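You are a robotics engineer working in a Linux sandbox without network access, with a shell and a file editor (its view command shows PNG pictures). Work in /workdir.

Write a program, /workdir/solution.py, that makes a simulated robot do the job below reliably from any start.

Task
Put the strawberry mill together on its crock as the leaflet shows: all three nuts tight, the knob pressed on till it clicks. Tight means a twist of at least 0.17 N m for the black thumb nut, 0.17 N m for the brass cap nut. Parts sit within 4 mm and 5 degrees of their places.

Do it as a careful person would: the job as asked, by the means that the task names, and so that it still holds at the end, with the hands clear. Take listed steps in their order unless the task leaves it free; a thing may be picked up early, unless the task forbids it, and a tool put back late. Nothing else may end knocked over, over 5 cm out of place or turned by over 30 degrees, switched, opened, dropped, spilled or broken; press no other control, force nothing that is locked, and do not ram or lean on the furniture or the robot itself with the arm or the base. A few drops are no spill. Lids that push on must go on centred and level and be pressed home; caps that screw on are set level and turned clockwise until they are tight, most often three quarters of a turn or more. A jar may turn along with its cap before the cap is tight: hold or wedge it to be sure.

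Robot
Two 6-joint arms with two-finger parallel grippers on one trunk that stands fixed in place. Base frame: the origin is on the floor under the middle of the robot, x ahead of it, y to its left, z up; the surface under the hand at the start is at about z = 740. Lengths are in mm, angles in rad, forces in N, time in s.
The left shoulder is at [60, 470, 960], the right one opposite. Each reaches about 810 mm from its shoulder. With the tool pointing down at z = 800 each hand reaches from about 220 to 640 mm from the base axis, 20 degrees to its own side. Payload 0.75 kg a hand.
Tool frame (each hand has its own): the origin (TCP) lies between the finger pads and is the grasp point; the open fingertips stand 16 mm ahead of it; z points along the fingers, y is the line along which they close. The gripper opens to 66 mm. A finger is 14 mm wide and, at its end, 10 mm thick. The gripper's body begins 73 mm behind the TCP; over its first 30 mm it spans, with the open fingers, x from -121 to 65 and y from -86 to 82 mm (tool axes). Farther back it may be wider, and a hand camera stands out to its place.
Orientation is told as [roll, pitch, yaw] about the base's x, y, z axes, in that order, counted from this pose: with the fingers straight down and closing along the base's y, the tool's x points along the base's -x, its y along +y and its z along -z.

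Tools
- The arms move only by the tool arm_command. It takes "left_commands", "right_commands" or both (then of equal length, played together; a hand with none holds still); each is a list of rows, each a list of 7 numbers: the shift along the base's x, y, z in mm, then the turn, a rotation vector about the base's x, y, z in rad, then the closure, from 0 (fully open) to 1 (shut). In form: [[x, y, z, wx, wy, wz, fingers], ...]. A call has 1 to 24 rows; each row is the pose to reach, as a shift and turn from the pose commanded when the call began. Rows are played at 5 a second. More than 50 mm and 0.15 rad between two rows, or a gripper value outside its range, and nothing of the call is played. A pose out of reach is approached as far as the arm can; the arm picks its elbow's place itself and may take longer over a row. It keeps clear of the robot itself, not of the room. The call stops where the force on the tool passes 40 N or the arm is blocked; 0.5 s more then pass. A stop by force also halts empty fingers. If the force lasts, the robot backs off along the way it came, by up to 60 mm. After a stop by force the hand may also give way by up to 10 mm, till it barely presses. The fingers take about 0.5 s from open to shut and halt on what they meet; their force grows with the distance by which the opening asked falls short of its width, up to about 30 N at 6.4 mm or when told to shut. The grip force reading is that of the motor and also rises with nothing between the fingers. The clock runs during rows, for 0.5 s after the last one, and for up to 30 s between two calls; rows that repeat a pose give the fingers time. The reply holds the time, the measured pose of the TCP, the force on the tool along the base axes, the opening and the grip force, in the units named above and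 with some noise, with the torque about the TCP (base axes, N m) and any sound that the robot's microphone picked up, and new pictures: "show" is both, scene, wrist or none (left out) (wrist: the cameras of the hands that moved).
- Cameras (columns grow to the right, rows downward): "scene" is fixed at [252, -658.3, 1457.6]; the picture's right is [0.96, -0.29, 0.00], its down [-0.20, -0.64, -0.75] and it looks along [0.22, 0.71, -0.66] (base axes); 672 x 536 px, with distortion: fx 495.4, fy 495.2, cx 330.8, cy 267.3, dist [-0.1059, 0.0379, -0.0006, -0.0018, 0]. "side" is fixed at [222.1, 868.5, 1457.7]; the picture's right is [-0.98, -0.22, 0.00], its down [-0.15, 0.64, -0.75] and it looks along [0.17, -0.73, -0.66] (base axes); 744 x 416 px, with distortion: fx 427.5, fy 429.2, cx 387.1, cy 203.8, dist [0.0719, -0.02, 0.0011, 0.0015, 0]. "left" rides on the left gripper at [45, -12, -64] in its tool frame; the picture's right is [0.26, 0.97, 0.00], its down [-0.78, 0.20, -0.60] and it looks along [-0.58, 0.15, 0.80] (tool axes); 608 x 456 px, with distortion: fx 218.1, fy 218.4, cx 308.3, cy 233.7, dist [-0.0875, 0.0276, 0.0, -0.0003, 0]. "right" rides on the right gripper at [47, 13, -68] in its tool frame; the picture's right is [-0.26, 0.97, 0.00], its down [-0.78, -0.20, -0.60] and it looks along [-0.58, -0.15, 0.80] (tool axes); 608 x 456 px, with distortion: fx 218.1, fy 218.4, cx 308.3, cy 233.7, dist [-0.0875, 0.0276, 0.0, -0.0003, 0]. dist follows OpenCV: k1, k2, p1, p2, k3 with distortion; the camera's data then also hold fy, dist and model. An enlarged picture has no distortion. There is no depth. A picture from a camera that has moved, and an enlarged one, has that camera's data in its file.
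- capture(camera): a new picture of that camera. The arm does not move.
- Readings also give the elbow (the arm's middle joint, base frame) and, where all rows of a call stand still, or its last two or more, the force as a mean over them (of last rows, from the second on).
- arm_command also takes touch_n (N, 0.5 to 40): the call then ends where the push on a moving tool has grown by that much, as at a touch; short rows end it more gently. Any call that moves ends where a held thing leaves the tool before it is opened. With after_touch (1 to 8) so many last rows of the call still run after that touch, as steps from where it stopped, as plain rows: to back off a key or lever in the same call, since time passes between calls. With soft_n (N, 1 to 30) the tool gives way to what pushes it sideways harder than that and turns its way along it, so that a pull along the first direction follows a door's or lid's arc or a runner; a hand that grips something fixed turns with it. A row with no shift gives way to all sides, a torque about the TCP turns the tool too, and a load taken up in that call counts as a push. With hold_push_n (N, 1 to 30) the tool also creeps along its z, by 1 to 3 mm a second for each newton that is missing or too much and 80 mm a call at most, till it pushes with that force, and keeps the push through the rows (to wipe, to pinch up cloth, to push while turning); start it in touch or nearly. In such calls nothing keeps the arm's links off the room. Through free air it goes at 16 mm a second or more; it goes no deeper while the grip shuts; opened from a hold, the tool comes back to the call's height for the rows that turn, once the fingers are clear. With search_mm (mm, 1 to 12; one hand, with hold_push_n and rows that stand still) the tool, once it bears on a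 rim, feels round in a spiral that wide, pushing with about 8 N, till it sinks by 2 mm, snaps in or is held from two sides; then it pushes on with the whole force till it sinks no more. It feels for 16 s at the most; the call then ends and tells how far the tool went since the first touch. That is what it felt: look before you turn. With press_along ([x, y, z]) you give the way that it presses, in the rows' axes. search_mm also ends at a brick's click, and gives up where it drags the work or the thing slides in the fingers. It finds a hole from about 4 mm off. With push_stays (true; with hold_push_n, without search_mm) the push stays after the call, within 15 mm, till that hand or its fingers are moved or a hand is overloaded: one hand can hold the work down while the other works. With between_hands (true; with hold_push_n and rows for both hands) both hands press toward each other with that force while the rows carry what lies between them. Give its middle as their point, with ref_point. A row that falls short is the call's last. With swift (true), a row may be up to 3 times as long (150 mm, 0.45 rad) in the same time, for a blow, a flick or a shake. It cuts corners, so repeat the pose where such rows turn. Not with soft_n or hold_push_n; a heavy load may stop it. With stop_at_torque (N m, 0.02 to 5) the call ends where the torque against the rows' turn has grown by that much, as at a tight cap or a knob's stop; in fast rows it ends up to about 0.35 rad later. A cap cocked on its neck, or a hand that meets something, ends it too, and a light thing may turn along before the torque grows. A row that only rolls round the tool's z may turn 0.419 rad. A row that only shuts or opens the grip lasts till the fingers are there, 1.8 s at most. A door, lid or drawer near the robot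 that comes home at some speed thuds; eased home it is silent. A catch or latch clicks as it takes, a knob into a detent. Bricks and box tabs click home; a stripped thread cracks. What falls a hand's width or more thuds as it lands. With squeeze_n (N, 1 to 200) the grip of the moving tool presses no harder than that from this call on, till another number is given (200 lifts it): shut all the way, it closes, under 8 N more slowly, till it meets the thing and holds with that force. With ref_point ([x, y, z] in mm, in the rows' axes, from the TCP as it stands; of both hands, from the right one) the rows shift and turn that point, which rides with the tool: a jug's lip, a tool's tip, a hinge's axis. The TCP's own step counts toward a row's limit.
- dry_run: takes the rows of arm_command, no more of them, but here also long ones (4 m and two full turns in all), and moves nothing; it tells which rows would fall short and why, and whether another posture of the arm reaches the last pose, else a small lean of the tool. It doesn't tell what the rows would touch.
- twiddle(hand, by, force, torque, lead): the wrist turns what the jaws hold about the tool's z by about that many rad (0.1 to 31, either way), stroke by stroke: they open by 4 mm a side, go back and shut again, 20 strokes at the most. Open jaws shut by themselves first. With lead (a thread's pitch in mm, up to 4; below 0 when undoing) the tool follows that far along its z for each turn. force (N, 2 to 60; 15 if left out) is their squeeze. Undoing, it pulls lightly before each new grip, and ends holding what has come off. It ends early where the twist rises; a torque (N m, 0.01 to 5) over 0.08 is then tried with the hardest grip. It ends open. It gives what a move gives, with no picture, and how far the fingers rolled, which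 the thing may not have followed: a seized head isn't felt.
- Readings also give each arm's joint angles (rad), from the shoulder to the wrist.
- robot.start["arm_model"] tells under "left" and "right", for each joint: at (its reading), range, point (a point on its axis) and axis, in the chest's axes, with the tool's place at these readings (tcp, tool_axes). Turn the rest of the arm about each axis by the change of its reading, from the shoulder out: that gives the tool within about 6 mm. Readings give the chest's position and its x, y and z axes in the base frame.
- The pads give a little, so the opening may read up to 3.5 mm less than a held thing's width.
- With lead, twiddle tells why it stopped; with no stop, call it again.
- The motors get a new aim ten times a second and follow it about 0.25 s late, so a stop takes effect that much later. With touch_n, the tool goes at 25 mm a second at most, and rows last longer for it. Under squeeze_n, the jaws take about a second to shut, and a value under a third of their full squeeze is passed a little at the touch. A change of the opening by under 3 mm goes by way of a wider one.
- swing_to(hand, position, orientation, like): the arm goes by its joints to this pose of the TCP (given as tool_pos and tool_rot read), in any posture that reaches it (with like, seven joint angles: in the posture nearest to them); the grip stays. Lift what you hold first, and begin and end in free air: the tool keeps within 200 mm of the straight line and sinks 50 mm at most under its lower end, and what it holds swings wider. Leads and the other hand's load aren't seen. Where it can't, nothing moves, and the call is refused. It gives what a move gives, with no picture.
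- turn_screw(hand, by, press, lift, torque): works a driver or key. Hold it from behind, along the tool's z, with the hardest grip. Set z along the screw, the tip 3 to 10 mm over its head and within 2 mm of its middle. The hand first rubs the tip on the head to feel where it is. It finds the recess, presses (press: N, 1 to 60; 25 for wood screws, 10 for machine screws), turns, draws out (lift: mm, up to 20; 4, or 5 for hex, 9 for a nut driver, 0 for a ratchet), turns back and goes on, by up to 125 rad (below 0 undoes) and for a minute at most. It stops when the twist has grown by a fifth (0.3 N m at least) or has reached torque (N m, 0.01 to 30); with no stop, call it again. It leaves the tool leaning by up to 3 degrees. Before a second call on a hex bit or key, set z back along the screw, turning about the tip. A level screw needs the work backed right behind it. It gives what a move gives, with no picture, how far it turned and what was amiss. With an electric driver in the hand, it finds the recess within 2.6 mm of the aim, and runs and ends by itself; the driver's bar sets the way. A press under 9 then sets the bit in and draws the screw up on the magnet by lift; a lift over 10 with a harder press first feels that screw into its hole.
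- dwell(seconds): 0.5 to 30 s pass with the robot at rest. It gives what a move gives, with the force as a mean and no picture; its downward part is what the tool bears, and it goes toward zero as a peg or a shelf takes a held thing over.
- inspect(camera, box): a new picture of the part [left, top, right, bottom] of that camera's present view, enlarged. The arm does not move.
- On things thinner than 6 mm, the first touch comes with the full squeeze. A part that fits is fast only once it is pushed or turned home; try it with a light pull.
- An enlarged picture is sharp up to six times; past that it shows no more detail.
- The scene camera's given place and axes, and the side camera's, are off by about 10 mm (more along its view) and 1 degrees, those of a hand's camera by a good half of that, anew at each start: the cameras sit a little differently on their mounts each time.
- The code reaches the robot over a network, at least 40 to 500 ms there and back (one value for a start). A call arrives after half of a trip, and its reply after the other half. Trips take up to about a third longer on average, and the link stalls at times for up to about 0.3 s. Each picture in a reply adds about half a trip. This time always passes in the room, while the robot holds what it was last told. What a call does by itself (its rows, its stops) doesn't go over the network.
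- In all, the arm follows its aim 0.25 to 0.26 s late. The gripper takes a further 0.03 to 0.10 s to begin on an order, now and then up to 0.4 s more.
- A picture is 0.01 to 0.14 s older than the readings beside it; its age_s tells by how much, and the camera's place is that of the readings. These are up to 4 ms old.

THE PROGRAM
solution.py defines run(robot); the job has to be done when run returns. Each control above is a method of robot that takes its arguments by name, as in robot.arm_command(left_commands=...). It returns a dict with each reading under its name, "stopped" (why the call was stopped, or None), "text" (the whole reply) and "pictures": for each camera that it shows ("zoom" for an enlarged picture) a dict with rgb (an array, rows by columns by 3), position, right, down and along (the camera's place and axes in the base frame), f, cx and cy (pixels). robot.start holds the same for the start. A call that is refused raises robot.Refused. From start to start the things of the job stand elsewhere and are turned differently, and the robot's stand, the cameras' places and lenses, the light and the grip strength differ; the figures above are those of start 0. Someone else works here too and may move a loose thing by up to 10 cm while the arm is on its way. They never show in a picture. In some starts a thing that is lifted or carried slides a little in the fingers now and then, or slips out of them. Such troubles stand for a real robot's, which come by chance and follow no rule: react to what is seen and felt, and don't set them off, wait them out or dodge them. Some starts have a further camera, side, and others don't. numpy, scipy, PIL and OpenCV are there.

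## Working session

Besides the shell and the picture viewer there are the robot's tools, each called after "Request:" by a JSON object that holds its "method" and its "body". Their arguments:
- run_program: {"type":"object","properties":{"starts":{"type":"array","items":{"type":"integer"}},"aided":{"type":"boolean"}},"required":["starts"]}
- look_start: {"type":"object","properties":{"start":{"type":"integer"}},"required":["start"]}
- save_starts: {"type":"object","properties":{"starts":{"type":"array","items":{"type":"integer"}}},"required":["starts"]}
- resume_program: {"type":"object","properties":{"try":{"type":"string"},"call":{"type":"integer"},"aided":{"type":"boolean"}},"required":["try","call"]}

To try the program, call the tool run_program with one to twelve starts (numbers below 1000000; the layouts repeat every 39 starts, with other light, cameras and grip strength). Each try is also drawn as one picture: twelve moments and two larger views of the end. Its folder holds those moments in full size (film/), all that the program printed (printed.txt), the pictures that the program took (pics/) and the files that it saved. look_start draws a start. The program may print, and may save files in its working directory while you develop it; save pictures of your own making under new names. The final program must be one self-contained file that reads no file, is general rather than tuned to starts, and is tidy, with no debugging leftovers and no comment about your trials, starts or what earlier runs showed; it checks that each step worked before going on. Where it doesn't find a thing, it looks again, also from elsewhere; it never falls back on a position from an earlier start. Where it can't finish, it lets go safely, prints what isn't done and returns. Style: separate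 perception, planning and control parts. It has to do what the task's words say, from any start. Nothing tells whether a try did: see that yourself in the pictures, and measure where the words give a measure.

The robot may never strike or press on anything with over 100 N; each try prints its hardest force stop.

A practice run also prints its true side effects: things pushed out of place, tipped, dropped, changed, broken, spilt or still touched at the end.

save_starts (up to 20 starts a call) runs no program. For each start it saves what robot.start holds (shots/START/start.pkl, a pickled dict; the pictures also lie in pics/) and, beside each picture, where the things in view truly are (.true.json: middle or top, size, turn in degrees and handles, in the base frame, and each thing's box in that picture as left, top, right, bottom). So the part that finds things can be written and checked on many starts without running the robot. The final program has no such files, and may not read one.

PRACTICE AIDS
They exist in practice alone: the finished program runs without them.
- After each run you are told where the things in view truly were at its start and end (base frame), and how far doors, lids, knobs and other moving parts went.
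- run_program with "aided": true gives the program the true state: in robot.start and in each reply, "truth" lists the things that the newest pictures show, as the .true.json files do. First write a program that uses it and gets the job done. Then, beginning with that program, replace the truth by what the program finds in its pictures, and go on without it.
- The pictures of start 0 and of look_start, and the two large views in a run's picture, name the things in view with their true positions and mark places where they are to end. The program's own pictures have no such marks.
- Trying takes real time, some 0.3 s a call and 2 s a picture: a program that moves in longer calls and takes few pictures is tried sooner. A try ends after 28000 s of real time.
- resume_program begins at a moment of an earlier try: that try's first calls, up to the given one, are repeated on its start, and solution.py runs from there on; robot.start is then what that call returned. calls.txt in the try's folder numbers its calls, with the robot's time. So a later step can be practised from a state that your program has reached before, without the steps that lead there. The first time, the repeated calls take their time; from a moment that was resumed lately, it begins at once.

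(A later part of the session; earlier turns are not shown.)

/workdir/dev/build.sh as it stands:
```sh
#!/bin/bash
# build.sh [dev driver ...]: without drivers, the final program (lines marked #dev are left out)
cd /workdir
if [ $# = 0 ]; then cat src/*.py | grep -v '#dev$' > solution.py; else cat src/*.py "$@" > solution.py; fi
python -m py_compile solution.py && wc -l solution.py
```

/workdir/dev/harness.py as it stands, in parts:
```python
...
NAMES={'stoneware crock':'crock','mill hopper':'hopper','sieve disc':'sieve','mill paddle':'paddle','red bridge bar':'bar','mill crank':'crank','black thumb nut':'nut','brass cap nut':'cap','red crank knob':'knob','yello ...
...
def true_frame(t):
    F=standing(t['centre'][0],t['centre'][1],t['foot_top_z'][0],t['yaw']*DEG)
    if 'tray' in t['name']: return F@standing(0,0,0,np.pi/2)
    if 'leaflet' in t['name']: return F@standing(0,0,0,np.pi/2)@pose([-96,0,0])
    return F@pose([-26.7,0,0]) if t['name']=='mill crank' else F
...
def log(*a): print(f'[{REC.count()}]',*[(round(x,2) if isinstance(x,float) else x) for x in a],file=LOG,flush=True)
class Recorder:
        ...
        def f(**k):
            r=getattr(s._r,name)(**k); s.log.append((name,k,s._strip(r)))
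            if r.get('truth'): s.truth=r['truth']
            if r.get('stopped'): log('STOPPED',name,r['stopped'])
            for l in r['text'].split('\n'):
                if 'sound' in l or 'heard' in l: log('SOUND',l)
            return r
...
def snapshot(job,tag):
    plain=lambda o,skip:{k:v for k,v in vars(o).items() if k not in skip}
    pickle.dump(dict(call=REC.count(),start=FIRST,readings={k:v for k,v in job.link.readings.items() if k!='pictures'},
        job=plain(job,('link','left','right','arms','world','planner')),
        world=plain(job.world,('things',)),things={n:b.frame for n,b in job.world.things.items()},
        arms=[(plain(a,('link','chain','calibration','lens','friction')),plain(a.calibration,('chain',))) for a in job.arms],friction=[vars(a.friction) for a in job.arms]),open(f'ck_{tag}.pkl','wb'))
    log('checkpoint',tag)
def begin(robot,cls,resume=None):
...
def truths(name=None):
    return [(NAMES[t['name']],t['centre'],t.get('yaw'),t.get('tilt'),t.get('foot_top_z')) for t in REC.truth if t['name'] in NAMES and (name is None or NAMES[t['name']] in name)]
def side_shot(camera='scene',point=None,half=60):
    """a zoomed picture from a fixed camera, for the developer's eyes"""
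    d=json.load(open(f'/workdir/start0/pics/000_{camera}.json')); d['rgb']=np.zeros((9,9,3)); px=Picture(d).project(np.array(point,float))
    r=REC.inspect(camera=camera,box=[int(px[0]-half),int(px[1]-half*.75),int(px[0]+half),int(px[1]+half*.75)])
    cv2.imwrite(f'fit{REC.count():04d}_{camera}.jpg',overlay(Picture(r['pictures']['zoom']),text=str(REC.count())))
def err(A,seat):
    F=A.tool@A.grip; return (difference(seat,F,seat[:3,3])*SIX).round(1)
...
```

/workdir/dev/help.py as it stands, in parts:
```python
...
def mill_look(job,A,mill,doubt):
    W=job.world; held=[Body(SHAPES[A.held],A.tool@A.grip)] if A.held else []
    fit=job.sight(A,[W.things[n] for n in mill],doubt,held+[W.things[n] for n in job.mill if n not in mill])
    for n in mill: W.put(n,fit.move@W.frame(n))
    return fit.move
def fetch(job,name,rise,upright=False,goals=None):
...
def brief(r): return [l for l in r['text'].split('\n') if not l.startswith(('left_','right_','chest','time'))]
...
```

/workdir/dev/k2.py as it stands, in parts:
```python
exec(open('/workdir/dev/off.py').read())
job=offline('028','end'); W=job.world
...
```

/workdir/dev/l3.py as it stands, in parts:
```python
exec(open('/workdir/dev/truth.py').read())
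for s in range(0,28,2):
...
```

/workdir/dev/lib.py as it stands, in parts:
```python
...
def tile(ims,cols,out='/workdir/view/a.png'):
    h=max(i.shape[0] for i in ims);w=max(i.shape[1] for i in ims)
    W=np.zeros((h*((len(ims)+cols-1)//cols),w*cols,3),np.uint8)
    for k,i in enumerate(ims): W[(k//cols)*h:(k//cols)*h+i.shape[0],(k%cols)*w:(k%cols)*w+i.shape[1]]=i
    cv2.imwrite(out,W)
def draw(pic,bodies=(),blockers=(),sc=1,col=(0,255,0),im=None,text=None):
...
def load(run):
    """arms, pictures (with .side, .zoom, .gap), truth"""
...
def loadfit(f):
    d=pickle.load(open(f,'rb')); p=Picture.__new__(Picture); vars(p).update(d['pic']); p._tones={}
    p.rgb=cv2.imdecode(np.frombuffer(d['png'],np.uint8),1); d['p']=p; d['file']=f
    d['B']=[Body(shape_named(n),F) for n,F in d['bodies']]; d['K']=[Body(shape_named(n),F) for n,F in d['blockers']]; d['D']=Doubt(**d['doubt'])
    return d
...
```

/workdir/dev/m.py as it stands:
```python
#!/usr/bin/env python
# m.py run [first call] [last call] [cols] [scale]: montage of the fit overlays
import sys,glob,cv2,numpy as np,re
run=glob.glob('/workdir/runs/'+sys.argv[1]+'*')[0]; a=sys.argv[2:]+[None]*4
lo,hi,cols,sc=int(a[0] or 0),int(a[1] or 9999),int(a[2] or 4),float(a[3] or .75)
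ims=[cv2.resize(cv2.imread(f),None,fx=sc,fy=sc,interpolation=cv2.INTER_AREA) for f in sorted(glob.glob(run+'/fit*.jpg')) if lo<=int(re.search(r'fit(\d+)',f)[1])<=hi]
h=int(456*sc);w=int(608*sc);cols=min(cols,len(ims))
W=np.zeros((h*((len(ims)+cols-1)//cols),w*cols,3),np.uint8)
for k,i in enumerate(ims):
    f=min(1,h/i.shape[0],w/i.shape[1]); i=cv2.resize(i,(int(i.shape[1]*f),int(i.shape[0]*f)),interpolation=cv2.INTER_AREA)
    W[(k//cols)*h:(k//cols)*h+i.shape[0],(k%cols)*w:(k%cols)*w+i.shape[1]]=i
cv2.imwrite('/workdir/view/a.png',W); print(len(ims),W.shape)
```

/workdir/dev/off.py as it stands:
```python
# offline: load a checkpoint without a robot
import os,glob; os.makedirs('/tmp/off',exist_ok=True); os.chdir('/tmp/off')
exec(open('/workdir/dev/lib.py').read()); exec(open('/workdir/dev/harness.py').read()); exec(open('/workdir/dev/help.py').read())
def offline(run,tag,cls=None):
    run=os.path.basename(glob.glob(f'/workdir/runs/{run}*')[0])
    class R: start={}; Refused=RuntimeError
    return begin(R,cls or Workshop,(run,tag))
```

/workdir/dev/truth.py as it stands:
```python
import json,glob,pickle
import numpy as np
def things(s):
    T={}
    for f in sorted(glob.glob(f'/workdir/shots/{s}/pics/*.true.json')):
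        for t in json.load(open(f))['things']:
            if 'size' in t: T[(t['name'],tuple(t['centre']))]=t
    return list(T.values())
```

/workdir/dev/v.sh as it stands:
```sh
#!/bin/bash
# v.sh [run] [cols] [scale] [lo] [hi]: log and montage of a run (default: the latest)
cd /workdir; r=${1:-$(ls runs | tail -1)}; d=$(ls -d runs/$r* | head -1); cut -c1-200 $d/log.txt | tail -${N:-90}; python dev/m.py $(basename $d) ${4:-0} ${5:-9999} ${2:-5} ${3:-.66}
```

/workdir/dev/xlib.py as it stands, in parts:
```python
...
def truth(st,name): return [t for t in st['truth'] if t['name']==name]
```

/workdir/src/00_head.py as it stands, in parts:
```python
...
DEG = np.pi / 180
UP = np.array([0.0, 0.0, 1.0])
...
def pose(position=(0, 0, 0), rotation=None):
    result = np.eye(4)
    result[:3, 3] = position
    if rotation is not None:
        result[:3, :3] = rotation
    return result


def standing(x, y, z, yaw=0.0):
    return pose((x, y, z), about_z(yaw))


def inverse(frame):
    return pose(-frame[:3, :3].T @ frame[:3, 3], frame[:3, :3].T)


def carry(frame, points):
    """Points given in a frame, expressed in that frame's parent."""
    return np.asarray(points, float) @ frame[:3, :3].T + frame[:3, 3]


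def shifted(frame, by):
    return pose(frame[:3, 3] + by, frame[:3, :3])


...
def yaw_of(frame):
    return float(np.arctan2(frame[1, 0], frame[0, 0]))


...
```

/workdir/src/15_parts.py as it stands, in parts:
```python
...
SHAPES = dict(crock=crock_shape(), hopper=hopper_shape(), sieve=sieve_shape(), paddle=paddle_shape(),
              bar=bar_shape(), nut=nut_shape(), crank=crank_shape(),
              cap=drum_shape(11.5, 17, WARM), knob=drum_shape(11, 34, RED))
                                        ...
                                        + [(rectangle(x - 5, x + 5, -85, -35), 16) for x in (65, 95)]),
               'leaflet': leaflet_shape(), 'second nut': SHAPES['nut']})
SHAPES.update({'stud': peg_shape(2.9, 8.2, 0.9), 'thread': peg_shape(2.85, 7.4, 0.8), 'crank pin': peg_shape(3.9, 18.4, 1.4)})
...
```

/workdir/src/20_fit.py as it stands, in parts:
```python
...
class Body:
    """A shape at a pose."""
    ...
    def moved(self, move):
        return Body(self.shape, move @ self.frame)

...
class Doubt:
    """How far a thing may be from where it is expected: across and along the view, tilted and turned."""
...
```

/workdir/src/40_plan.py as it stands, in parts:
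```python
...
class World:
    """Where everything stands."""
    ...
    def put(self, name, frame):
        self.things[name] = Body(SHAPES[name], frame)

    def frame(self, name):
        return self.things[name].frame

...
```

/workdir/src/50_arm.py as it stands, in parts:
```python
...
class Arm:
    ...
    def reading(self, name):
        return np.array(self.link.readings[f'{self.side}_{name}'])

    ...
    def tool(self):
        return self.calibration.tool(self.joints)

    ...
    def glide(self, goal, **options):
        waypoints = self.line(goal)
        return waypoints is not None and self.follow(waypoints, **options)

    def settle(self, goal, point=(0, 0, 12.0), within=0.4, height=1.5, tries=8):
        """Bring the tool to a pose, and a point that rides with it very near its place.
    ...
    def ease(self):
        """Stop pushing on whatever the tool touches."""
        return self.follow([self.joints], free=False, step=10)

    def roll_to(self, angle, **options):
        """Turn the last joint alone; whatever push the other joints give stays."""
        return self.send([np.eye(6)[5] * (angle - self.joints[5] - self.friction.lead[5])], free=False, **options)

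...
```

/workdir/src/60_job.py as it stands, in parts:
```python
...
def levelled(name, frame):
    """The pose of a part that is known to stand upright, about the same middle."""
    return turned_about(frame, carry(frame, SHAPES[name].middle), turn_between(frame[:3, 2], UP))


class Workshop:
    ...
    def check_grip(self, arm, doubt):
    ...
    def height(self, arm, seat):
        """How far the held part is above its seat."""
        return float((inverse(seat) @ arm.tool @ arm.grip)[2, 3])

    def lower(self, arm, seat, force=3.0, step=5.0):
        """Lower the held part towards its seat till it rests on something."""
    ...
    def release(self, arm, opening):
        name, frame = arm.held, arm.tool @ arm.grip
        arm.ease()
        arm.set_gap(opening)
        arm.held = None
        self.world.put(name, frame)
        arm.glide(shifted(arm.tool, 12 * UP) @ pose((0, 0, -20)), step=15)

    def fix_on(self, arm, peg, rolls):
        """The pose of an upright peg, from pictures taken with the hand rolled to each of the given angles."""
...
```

View /workdir/view/a.png

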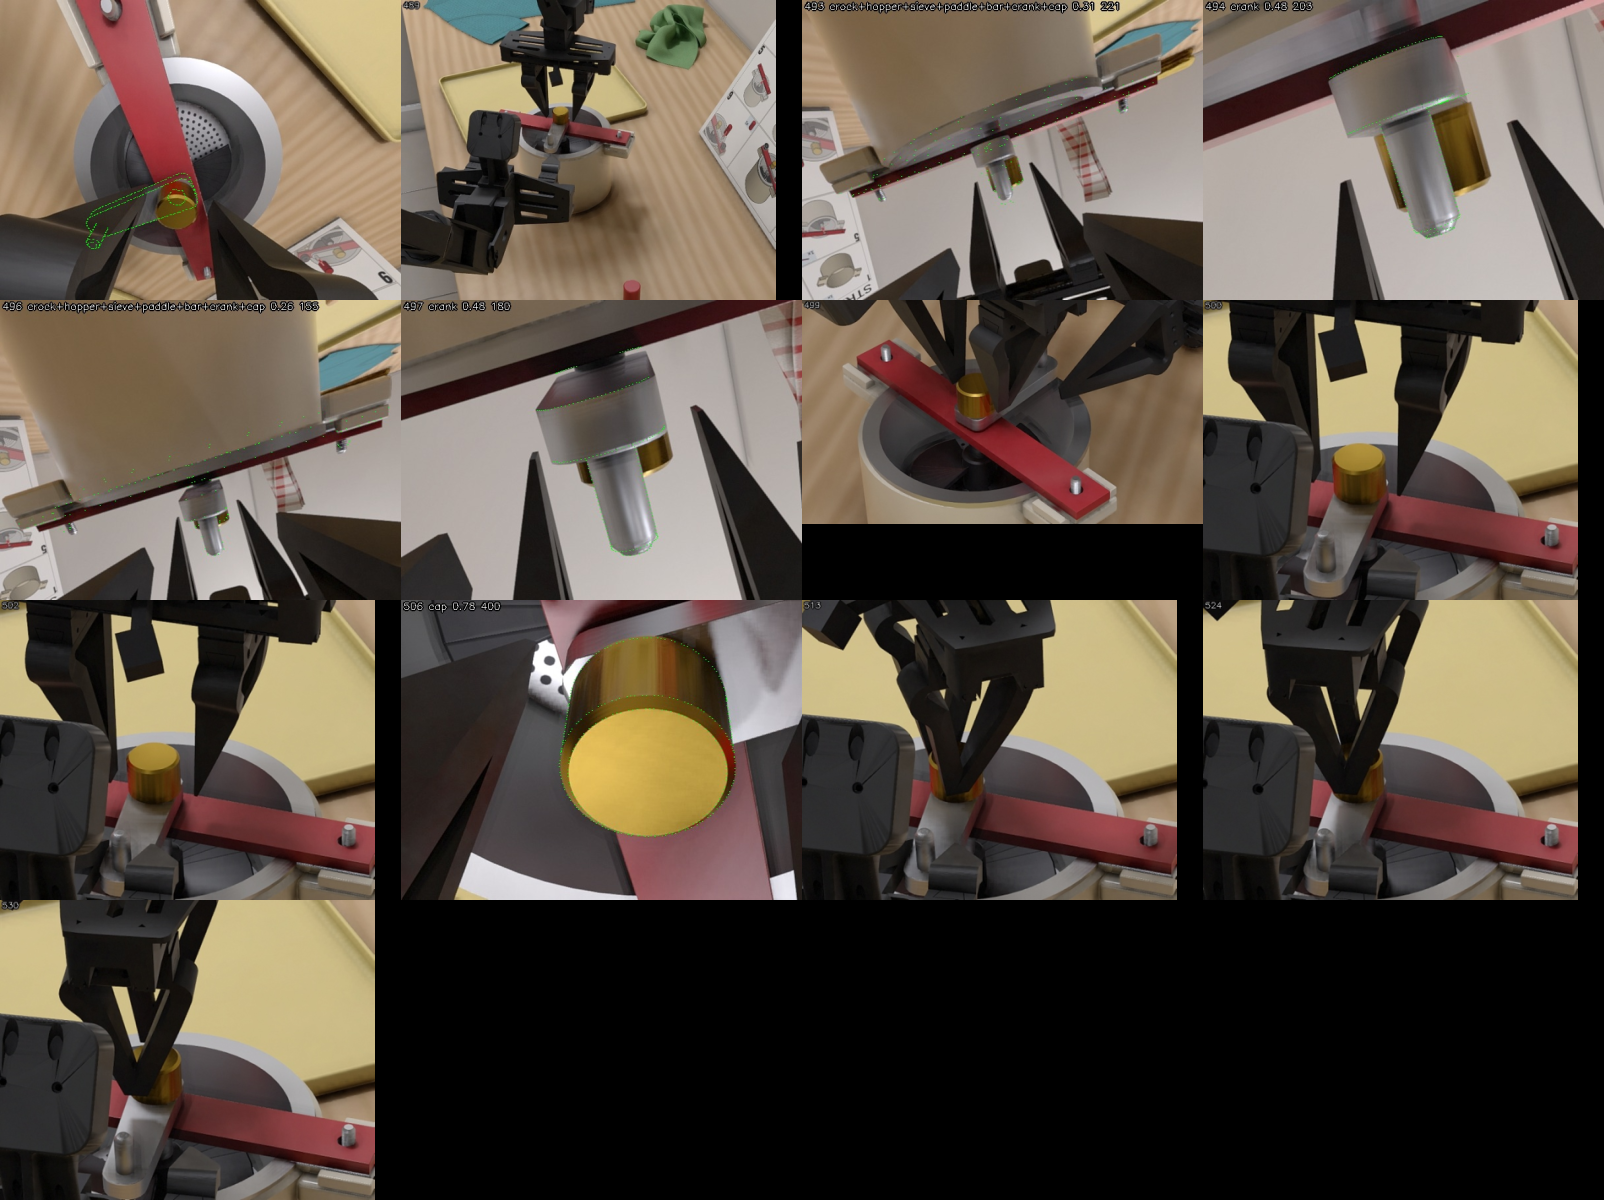

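```bash
cd /workdir; cat > dev/e15.py <<'EOF'
def main(robot):
    job=begin(robot,Workshop,('029_start0','captight')); W=job.world; A=job.left; goal=job.goal
    def state(s): log(s,err(A,goal) if A.held else (carry(A.tool,(0,0,16))-goal[:3,3]).round(1),'F',A.reading('contact_force').round(0),A.gap,'lead',(A.friction.lead*1000).round(0))
    def tr(): log([(t[0],t[1],t[2],t[3],t[4][0]) for t in truths(['knob','crank','crock','bar'])])
    A.glide(shifted(A.tool,30*UP)); A.roll_to(0); mill_look(job,A,['crank','cap'],Doubt(6,4,1*DEG,6*DEG))
    A,goal,place=fetch(job,'knob',62,True)
    g=job.fix_on(A,Body(SHAPES['crank pin'],levelled('knob',goal)),(-0.3,2.8)); log('fix',g[:3,3]-goal[:3,3],g[:3,3]); job.check_grip(A,Doubt(3,2,2*DEG,2*DEG))
    goal=standing(*g[:3,3],yaw_of(A.tool@A.grip)); job.goal=goal
    A.settle(shifted(goal,22*UP)@inverse(A.grip),A.grip[:3,3],.4); job.check_grip(A,Doubt(3,2,2*DEG,2*DEG)); A.settle(shifted(goal,22*UP)@inverse(A.grip),A.grip[:3,3],.4)
    snapshot(job,'knob_above')
    h=job.lower(A,goal,3,step=4); side_shot('scene',goal[:3,3],30); tr(); snapshot(job,'knob_on')
    if h>15: return
    for f in(6,9,12,15,18,22,26,30):
        G=goal@pose((0,0,job.height(A,goal)))@inverse(A.grip)
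        A.glide(G,force=-f*UP,free=False,step=8); state(f'push {f}'); side_shot('scene',goal[:3,3],30); tr()
        if any('click' in l for e in REC.log[-3:] for l in brief(e[2])): log([brief(e[2]) for e in REC.log[-2:-1]]); break
    A.ease(); state('eased'); job.check_grip(A,Doubt(6,4,3*DEG,2*DEG)); job.release(A,40); side_shot('scene',goal[:3,3],30); tr(); snapshot(job,'end')
EOF
dev/build.sh dev/harness.py dev/help.py dev/e15.py
```

```text
1798 solution.py
```

Request:
{"method": "resume_program", "body": {"try": "029_start0", "call": 533, "aided": true}}

```text
start 0: the program ran to its end; ended at 1147 s after 83 calls; force stops 0; side effects: none; picture: runs/030_start0/film.png
truly, at the start (base frame, mm): stoneware crock middle [507.0, 45.0, 795.0], turned 165.0 degrees; mill hopper middle [552.0, 467.0, 775.0], turned -95.0 degrees; sieve disc middle [369.0, 451.0, 754.0], turned 96.0 degrees; mill paddle middle [322.0, 53.0, 773.0], turned -3.0 degrees; red bridge bar middle [434.0, -213.0, 759.0], turned -1.0 degrees; mill crank middle [425.0, -318.0, 757.0], turned -93.0 degrees; black thumb nut middle [344.0, -103.0, 747.0], turned -62.0 degrees; black thumb nut middle [404.0, -167.0, 751.0], turned 153.0 degrees; brass cap nut middle [337.0, -21.0, 748.0], turned 6.0 degrees; red crank knob middle [462.0, -93.0, 757.0], turned -96.0 degrees; yellow hopper tray middle [459.0, 405.0, 749.0], turned -84.0 degrees; yellow crank tray middle [433.0, -263.0, 748.0], turned -91.0 degrees
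truly, at the end (base frame, mm): stoneware crock middle [441.0, 156.0, 795.0], turned 146.0 degrees; mill hopper middle [439.0, 156.0, 831.0], turned 146.0 degrees; sieve disc middle [439.0, 158.0, 813.0], turned 67.0 degrees; mill paddle middle [438.0, 156.0, 840.0], turned -52.0 degrees; red bridge bar middle [438.0, 156.0, 852.0], turned 146.0 degrees; mill crank middle [425.0, 130.0, 868.0], turned -117.0 degrees; black thumb nut middle [344.0, -103.0, 747.0], turned -62.0 degrees; black thumb nut middle [404.0, -167.0, 751.0], turned 153.0 degrees; brass cap nut middle [437.0, 154.0, 874.0], turned 21.0 degrees; red crank knob middle [407.0, 113.0, 888.0], turned 119.0 degrees; yellow hopper tray middle [459.0, 405.0, 749.0], turned -84.0 degrees; yellow crank tray middle [433.0, -263.0, 748.0], turned -91.0 degrees; mill leaflet middle [779.0, 7.0, 873.0], turned -91.0 degrees
```

```bash
cd /workdir; N=70 dev/v.sh 030 5 .52
```

```text
[536] locate crank+cap 0.26 400 [-3.2 -0.9  3.7 -0.   0.1 -5.9] 0.45
[536] plan knob False right 0.11 0.0 44 44 1.37 [305.   0. 740.] -60.0
[540] locate knob 0.71 400 [-4.1 -1.5 -1.3  0.4  0.2 -0. ] 0.17
[541] at 14 [-0.8 -1.  -0.5  0.2  0.2  0.1]
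[542] locate knob 0.71 343 [-0.4 -0.3  0.3  0.3  0.2  0. ] 0.12
[544] at 0 [ 0.7 -0.3  0.5 -0.1  0.  -0.2]
[545] shut 20.0 22 [-0.9 -0.6  0.4 -0.2  0.1 -0.1]
[547] locate knob 0.6 353 [-0.5 -0.2  1.   0.3  0.1 -0. ] 0.16
[547] grip 20.0 [-0.99 -0.   27.62] [ -0.33   0.19 120.04]
[551] locate knob 0.69 350 [-0.  -0.4  0.1  0.1 -0.1  0. ] 0.2
[551] grip 20.0 [-0.95 -0.03 27.45] [ -0.4    0.06 120.08]
[553] down False [ 0.4  0.8 -0.2  0.1  0.1 -0.2] [1.2 2.7 2.4]
[554] down False [ 0.5  0.6 -0.6  0.  -0.  -0.1] [-2.2 -4.9  8.8]
[555] down True [ 0.6  0.8 -0.6  0.  -0.  -0.1] [2.4 4.7 9.1]
[558] [('knob', [309.0, 1.0, 757.0], -58.0, 0, [740.0, 774.0])] [305.59   0.83 739.38]
[558] plan knob True left 0.07 0.0 44 44 0.49 [404.4  112.47 874.03] -64.62
[563] locate knob 0.71 400 [ 1.  -3.9 -0.8 -0.1  0.2 -0. ] 0.18
[564] at 14 [-0.4 -0.3  1.  -0.1 -0.1 -0.1]
[565] locate knob 0.72 400 [-0.2 -0.   0.2  0.   0.1 -0. ] 0.14
[568] at 0 [-0.4  0.4  0.3  0.2  0.1 -0. ]
[569] shut 20.7 22 [-0.3 -0.4 -0.1  0.  -0.   0. ]
[571] locate knob 0.73 400 [-0.1 -0.4  0.6  0.   0.2  0. ] 0.21
[571] grip 20.7 [ 0.41  0.21 27.09] [ 0.14  0.35 -0.01]
[573] locate knob 0.72 400 [-0.4  0.3 -0.   0.  -0.   0. ] 0.21
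[573] grip 20.7 [ 0.43  0.21 27.04] [ 0.12  0.3  -0.  ]
[574] locate crock+hopper+sieve+paddle+bar+crank+cap 0.31 385 [-3.3 -3.7 -1.6  1.1 -0.4 -0.3] 0.51
[576] locate crank pin 0.44 286 [ 4.2 -2.3 -1.3  0.2 -0.1 -0. ] 0.08
[579] locate crank pin 0.3 286 [ 2.1 -9.1 11.2 -0.2  0.1 -0. ] 0.07
[579] fix [ 4.14 -2.03  0.05] [404.86 106.45 871.34]
[580] locate knob 0.69 400 [ 0.1 -0.   0.3  0.  -0.1  0. ] 0.08
[580] grip 20.7 [ 0.44  0.11 26.96] [0.21 0.33 0.09]
[585] locate knob 0.73 400 [-0.1  1.5 -0.2  0.2  0.3  0. ] 0.08
[585] grip 20.7 [ 0.31  0.16 26.98] [0.09 0.15 0.14]
[586] checkpoint knob_above
[587] down False [ 0.1 -1.2 19.8 -0.3 -0.1 -0.1] [  9.  -10.7   0.3]
[588] down True [-0.8  1.6 15.6  0.3  0.1 -0.1] [ 0.2 -1.4  4.2]
[589] down False [ 0.3  0.9 12.1  0.1 -0.1  0.2] [ 0.  -0.1  2. ]
[590] down False [-0.1  1.1  9.1  0.   0.   0.2] [ 1.5 -0.9  3.5]
[591] down False [-0.2 -1.   7.2 -0.2  0.   0.1] [ 0.1 -1.1  4.3]
[592] down True [ 0.3 -1.9  5.7 -0.4 -0.2 -0.1] [ 0.6 -1.7  6.8]
[593] down True [-0.1 -1.4  5.6 -0.2 -0.2 -0.2] [ 3.2 -4.8  8.7]
[594] [('crock', [441.0, 156.0, 795.0], 146.0, 0, 740.0), ('bar', [437.0, 156.0, 852.0], 146.0, 0, 849.0), ('crank', [423.0, 130.0, 868.0], -117.0, 6, 851.0), ('knob', [408.0, 108.0, 895.0], 116.0, 0,
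[594] checkpoint knob_on
[595] push 6 [-0.1 -1.3  5.4 -0.2 -0.2 -0.2] F [ 1. -2. 10.] 20.7 lead [-7. 27. 13. -3.  8.  5.]
[596] [('crock', [441.0, 156.0, 795.0], 146.0, 0, 740.0), ('bar', [437.0, 156.0, 852.0], 146.0, 0, 849.0), ('crank', [423.0, 129.0, 868.0], -118.0, 6, 851.0), ('knob', [408.0, 109.0, 895.0], 116.0, 0,
[597] push 9 [-0.6 -1.   5.  -0.2 -0.1 -0.1] F [ 1. -2. 12.] 20.7 lead [-6. 33. 15. -5.  7.  4.]
[598] [('crock', [441.0, 156.0, 795.0], 146.0, 0, 740.0), ('bar', [437.0, 156.0, 852.0], 146.0, 0, 849.0), ('crank', [423.0, 129.0, 868.0], -118.0, 6, 851.0), ('knob', [408.0, 109.0, 894.0], 116.0, 0,
[599] push 12 [-1.  -0.7  4.7 -0.2 -0.1 -0.1] F [-3.  1. 14.] 20.7 lead [-6. 40. 16. -6.  9.  0.]
[600] [('crock', [441.0, 156.0, 795.0], 146.0, 0, 740.0), ('bar', [437.0, 156.0, 852.0], 146.0, 1, 849.0), ('crank', [423.0, 130.0, 868.0], -119.0, 6, 850.0), ('knob', [407.0, 109.0, 894.0], 116.0, 1,
[601] push 15 [-0.9 -0.2  4.6  0.  -0.1 -0.2] F [-3.  0. 17.] 20.7 lead [-7. 45. 22. -4.  6.  1.]
[602] [('crock', [441.0, 156.0, 795.0], 146.0, 0, 740.0), ('bar', [437.0, 156.0, 852.0], 146.0, 1, 849.0), ('crank', [423.0, 129.0, 867.0], -119.0, 7, 850.0), ('knob', [407.0, 110.0, 894.0], 116.0, 1,
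[603] push 18 [-0.7 -0.2  4.3  0.  -0.1 -0.2] F [ 4. -5. 21.] 20.7 lead [-6. 50. 26. -4.  6.  4.]
[604] [('crock', [441.0, 156.0, 795.0], 146.0, 0, 740.0), ('bar', [437.0, 156.0, 852.0], 146.0, 1, 849.0), ('crank', [423.0, 129.0, 867.0], -119.0, 7, 850.0), ('knob', [407.0, 110.0, 894.0], 116.0, 0,
[605] push 22 [-1.8  1.7  1.1  0.6  0.2 -0.2] F [-3.  2. 22.] 20.7 lead [-7. 54. 27. -1.  4.  3.]
[606] [('crock', [441.0, 156.0, 795.0], 146.0, 0, 740.0), ('bar', [437.0, 156.0, 852.0], 146.0, 1, 849.0), ('crank', [423.0, 129.0, 867.0], -119.0, 7, 850.0), ('knob', [406.0, 111.0, 893.0], 116.0, 7,
[607] push 26 [-1.1  0.8  0.6  0.3  0.1 -0.1] F [ 3. -2. 30.] 20.7 lead [-6. 64. 38. -1. -4.  0.]
[608] [('crock', [441.0, 156.0, 795.0], 146.0, 0, 740.0), ('bar', [438.0, 156.0, 852.0], 146.0, 1, 849.0), ('crank', [423.0, 129.0, 867.0], -118.0, 7, 850.0), ('knob', [407.0, 110.0, 892.0], 117.0, 9,
[609] push 30 [-0.5  0.2 -0.1  0.1 -0.1 -0. ] F [-0. -1. 29.] 20.7 lead [-6. 72. 41. -7.  4. -2.]
[610] [('crock', [441.0, 156.0, 795.0], 146.0, 0, 740.0), ('bar', [438.0, 155.0, 853.0], 146.0, 2, 849.0), ('crank', [423.0, 129.0, 867.0], -118.0, 7, 850.0), ('knob', [408.0, 110.0, 892.0], 117.0, 11
[611] eased [ 0.5  0.2  1.8  0.1 -0.3  0.1] F [1. 1. 1.] 20.7 lead [ 0.  2.  3.  2. -2. -2.]
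[612] locate knob 0.43 400 [-0.9  2.2  1.9 -5.  -1.2 -0. ] 0.14
[612] grip 20.7 [ 1.06  0.51 25.03] [-0.71  5.27  0.08]
[616] [('crock', [441.0, 156.0, 795.0], 146.0, 0, 740.0), ('bar', [438.0, 156.0, 852.0], 146.0, 0, 849.0), ('crank', [425.0, 130.0, 868.0], -117.0, 5, 852.0), ('knob', [407.0, 113.0, 888.0], 119.0, 37
[616] checkpoint end
25 (1185, 1580, 3)
```

View /workdir/view/a.png

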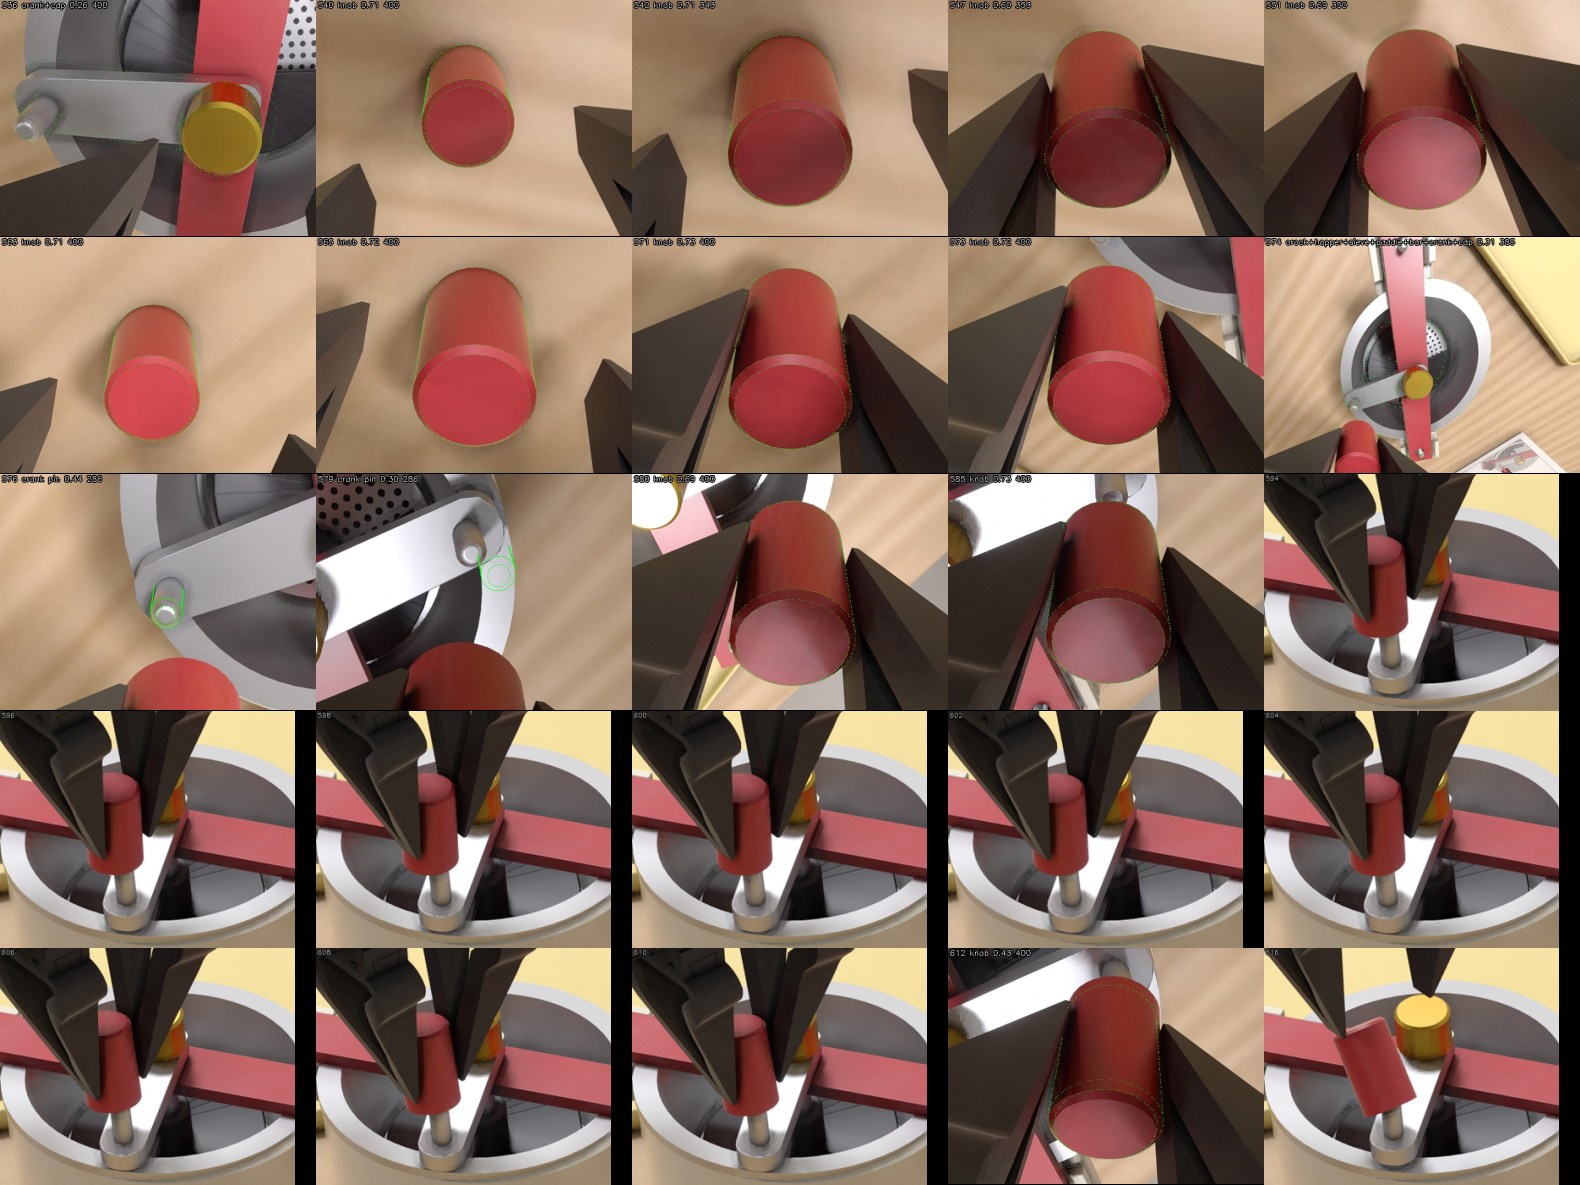

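```bash
cd /workdir; cat > /tmp/a.py <<'EOF'
exec(open('/workdir/dev/lib.py').read())
ims=[]
for f,box in(('030_start0/fit0576_crank pin',None),('030_start0/fit0579_crank pin',None),('030_start0/fit0536_crank+cap',None),('029_start0/fit0497_crank',None)):
    d=loadfit(f'/workdir/runs/{f}.pkl'); p=d['p']; im=p.rgb[:,:,::-1]
    c={0:(320,360),1:(300,160),2:(70,240),3:(360,330)}[len(ims)]; h=60 if len(ims)<3 else 110
    x0=max(c[0]-h,0); crop=im[c[1]-h:c[1]+h,x0:x0+2*h]; ims.append(cv2.resize(crop,(480,480),interpolation=cv2.INTER_CUBIC))
    if len(ims)==4:
        o=draw(p,[b.moved(d['move']) for b in d['B']],d['K'],sc=480/220); s=480/220; ims.append(o[int((c[1]-h)*s):int((c[1]-h)*s)+480,int(x0*s):int(x0*s)+480])
tile(ims,3)
EOF
python /tmp/a.py
```

```text
(no output)
```

View /workdir/view/a.png

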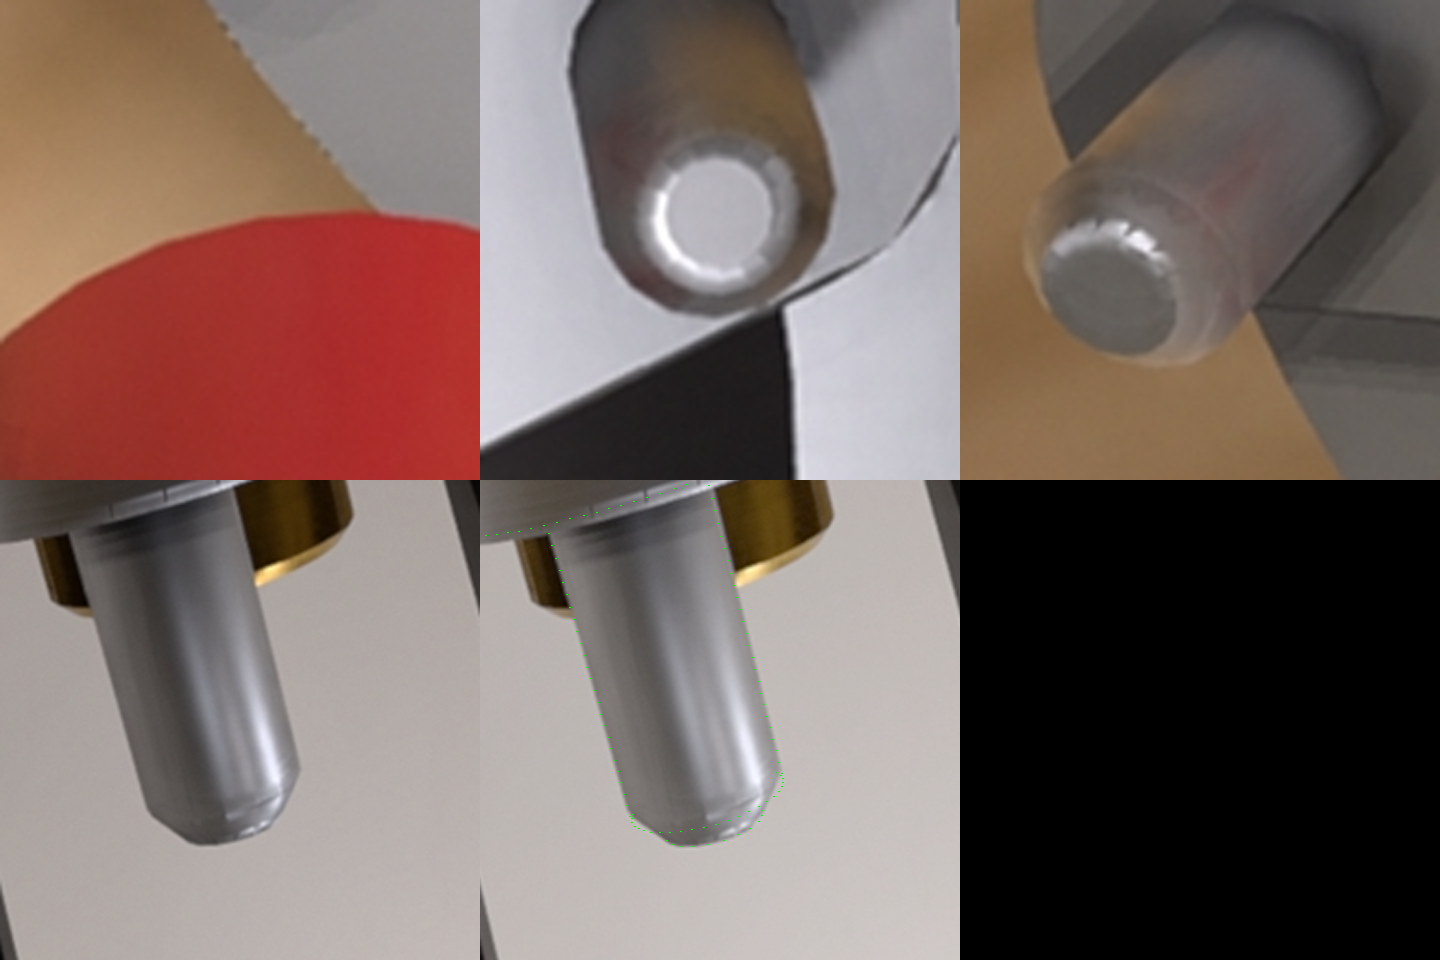

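```bash
cd /workdir; cat dev/plan.py; cat > dev/worlds.py <<'EOF'
exec(open('/workdir/dev/off.py').read()); exec(open('/workdir/dev/truth.py').read())
def true_world(s,W=None):
    W=W or World(); W.things={}; nuts=0; T=things(s)
    for t in T:
        if t['name'] in NAMES:
            n=NAMES[t['name']]
            if n=='nut': n=['nut','second nut'][nuts]; nuts+=1
            W.put(n,true_frame(t))
    return W
EOF
cat > /tmp/a.py <<'EOF'
exec(open('/workdir/dev/worlds.py').read())
for s in range(28):
    W=true_world(s); f=lambda n:'%4d %4d %4d'%(*W.frame(n)[:2,3],yaw_of(W.frame(n))/DEG) if n in W.things else '   -    -    -'
    print(s,len(W.things),'|'.join(f(n) for n in('crock','left tray','right tray','leaflet')))
EOF
python /tmp/a.py
```

```text
import sys; sys.path.insert(0,'/workdir/dev')
from truth import *
import cv2
col={'stoneware crock':(200,220,230),'mill hopper':(130,130,130),'sieve disc':(170,170,170),'mill paddle':(30,30,30),'red bridge bar':(0,0,220),'mill crank':(255,120,0),'black thumb nut':(0,0,0),'brass cap nut':(0,160,255),'red crank knob':(200,0,200),'yellow hopper tray':(120,230,230),'yellow crank tray':(120,230,230),'mill leaflet':(0,200,0)}
sc=0.36
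tiles=[]
for s in range(28):
    im=np.full((int(640*sc),int(1400*sc),3),255,np.uint8)
    P=lambda x,y:(int((750-y)*sc),int((820-x)*sc))
    for sy in (470,-470): cv2.circle(im,P(60,sy),int(590*sc),(0,180,0),1)
    for t in sorted(things(s),key=lambda t:'tray' not in t['name']):
        x,y,z=t['centre'];a=np.radians(t.get('yaw',0));L,W,_=t['size']
        if t['name'] not in col: print(t['name']); continue
        if t['name'] in('stoneware crock','mill hopper'):
            cv2.circle(im,P(x,y),int(68*sc),col[t['name']],-1); W=36
        if abs(L-W)<1: cv2.circle(im,P(x,y),int(L/2*sc),col[t['name']],-1); continue
        pts=[P(x+u*L/2*np.cos(a)-v*W/2*np.sin(a),y+u*L/2*np.sin(a)+v*W/2*np.cos(a)) for u,v in((1,1),(1,-1),(-1,-1),(-1,1))]
        cv2.fillPoly(im,[np.array(pts)],col[t['name']])
    cv2.putText(im,str(s),(5,20),0,0.7,(0,0,0),2); cv2.rectangle(im,(0,0),(im.shape[1]-1,im.shape[0]-1),(0,0,0))
    tiles.append(im)
cv2.imwrite('/workdir/view/a.png',np.vstack([np.hstack(tiles[i:i+4]) for i in range(0,28,4)]))
0 12  507   45  165| 459  405    5| 433 -263   -1|   -    -    -
1 12  573   48  -12| 498  319    5| 505 -305    0|   -    -    -
2 12  545  156  105| 446  481   -2| 442 -135    2|   -    -    -
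3 12  402  -48   46| 432  352   -1| 455 -305    0|   -    -    -
4 12  504   98   93| 456  433   12| 455 -255    0|   -    -    -
5 13  421  132  130| 454  478  -11| 459 -216    0| 653   78    2
6 12  505  -32 -121| 489  263    1| 505 -355    0|   -    -    -
7 11  472   14   94|   -    -    -| 555 -255    0|   -    -    -
8 12  548  -36  -29| 551  294   -5| 555 -355    0|   -    -    -
9 12  424   68  160| 502  375    3| 487 -290    4|   -    -    -
10 12  557    0   -1| 600  334   -1| 595 -323   -1|   -    -    -
11 11  505   28   89|   -    -    -| 503 -259   -5|   -    -    -
12 13  369  162  -92| 449  463    5| 455 -205    0| 659   68    2
13 13  493   13  145| 462  383    5| 455 -305    0| 643   11    2
14 12  556  -97    0| 548  292    0| 555 -355    0|   -    -    -
15 12  365  -41  174| 455  325    0| 432 -280   -2|   -    -    -
16 12  608  -47 -167| 534  240   -4| 555 -355    0|   -    -    -
17 11  546   35   16|   -    -    -| 555 -305    0|   -    -    -
18 11  430  160  -23|   -    -    -| 440 -182   -6|   -    -    -
19 11  463   19 -179|   -    -    -| 487 -248    2|   -    -    -
20 12  556  -18 -165| 557  242   -6| 555 -355    0|   -    -    -
21 11  374   60   94|   -    -    -| 455 -205    0|   -    -    -
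22 12  458   56  -56| 456  424    4| 437 -223   -4|   -    -    -
23 11  517  172   28|   -    -    -| 505 -205    0|   -    -    -
24 11  480   36   11| 558  298   12|   -    -    -|   -    -    -
25 12  559   -9   -8| 504  313    2| 505 -305    0|   -    -    -
26 11  529   15    2|   -    -    -| 505 -305    0|   -    -    -
27 12  396  -44  143| 441  309   -1| 455 -305    0|   -    -    -
```

```bash
cd /workdir; cat dev/c2.py; cat > /tmp/a.py <<'EOF'
exec(open('/workdir/dev/lib.py').read())
ims=[]
for s in (1,7,16):
    arms,pics,T=load(f'008_start{s}'); print(s,[(p.side[0],int(p.zoom)) for p in pics],len(T))
    for side in('left','right'):
        ims+=[cv2.resize(p.rgb[:,:,::-1],None,fx=.55,fy=.55,interpolation=cv2.INTER_AREA) for p in pics if p.side==side and not p.zoom][:5]
tile(ims,5)
EOF
python /tmp/a.py
```

```text
exec(open('/workdir/dev/geo.py').read())
out=pickle.load(open('dev/cal.pkl','rb')); AM=pickle.load(open('shots/0/start.pkl','rb'))['arm_model']
J=[0,1,3,4,5,6]
def chain(m,q):
    T=np.eye(4); ax=[];pt=[]
    for j in J:
        a=unit(m['axis'][j]);p=np.array(m['point'][j])+[0,0,960]
        ax.append(T[:3,:3]@a); pt.append(carry(T,p))
        T=T@turned_about(np.eye(4),p,turn(a*(q[j]-m['at'][j])))
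    return T@pose(np.array(m['tcp'])+[0,0,960],Rotation.from_matrix(np.array(m['tool_axes']).T).as_matrix()),np.array(ax),np.array(pt)
for side in('left','right'):
    D=[o for o in out if o[0]==side]; m=AM[side]
    for o in D[:4]:
        T,_,_=chain(m,o[5][side+'_joint angles']); Rr=Rotation.from_euler('xyz',o[5][side+'_tool_rot']).as_matrix()@FINGERS_DOWN
        M=inverse(pose(o[5][side+'_tool_pos'],Rr))@o[3]
        print(np.round(T[:3,3]-o[5][side+'_tool_pos'],1),np.round(turn_of(T[:3,:3]@Rr.T)/DEG,2),np.round(M[:3,3],2),np.round(turn_of(M)/DEG,2))
    for use in(['off','cam','obj'],['off','cam','obj','sag'],['off','cam','obj','sag','base']):
        def model(x,o):
            q=np.array(o[5][side+'_joint angles']); T0,ax,pt=chain(m,q)
            g=[np.cross(T0[:3,3]-150*T0[:3,2]-pt[j],[0,0,-1])@ax[j]/400 for j in range(6)]
            q2=q.copy(); q2[J]+=(x[:6]+('sag' in use)*x[18:24]*g)*DEG
            T,_,_=chain(m,q2)
            return move_about(pt[1],('base' in use)*x[24:30]*[1,1,1,DEG,DEG,DEG])@T@inverse(T0)@o[3]@pose(x[6:9],turn(x[9:12]*DEG))
        def res(x,raw=False):
            r=[]
            for o in D:
                F0=tru(0,'mill hopper' if side=='left' else 'red bridge bar')@pose(x[12:15],turn(x[15:18]*DEG))
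                Fm=model(x,o)@inverse(o[3])@o[6]
                E=inverse(F0)@Fm
                r.append(np.r_[carry(E,[0,0,30*(side=='left')])-[0,0,30*(side=='left')],turn_of(E)/DEG*3*np.array([1 if side=='left' else .02,1,1])])
            r=np.array(r)
            return r if raw else np.r_[r.ravel(),x[:6]/5,x[6:9]/10,x[9:12]/1,x[12:18]/[.3,.3,.3,.01,.01,.3],x[18:24]/3,x[24:]/[3,3,3,1,1,1]]
        o=least_squares(res,np.zeros(30),loss='soft_l1'); x=o.x
        r=res(x,True); print(side,use,'rms',np.round(r.std(0)/[1,1,1,3,3,3],2)); print('  off',np.round(x[:6],2),'cam',np.round(x[6:12],2),'sag',np.round(x[18:24],2),'base',np.round(x[24:],2))
1 [('l', 0), ('l', 0), ('l', 0), ('l', 0), ('l', 0), ('l', 0), ('l', 0), ('l', 1), ('l', 1), ('l', 1), ('l', 1), ('l', 1), ('l', 1), ('l', 1), ('l', 1), ('l', 1), ('r', 0), ('r', 0), ('r', 0), ('r', 0), ('r', 0), ('r', 0), ('r', 0), ('r', 1), ('r', 1), ('r', 1), ('r', 1), ('r', 1), ('r', 1), ('r', 1), ('r', 1), ('r', 1)] 13
7 [('l', 0), ('l', 0), ('l', 0), ('l', 0), ('l', 0), ('l', 0), ('l', 0), ('l', 1), ('l', 1), ('l', 1), ('l', 1), ('l', 1), ('l', 1), ('l', 1), ('l', 1), ('l', 1), ('r', 0), ('r', 0), ('r', 0), ('r', 0), ('r', 0), ('r', 0), ('r', 0), ('r', 1), ('r', 1), ('r', 1), ('r', 1), ('r', 1), ('r', 1), ('r', 1), ('r', 1), ('r', 1)] 13
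16 [('l', 0), ('l', 0), ('l', 0), ('l', 0), ('l', 0), ('l', 0), ('l', 0), ('l', 1), ('l', 1), ('l', 1), ('l', 1), ('l', 1), ('l', 1), ('l', 1), ('l', 1), ('l', 1), ('r', 0), ('r', 0), ('r', 0), ('r', 0), ('r', 0), ('r', 0), ('r', 0), ('r', 1), ('r', 1), ('r', 1), ('r', 1), ('r', 1), ('r', 1), ('r', 1), ('r', 1), ('r', 1)] 13
```

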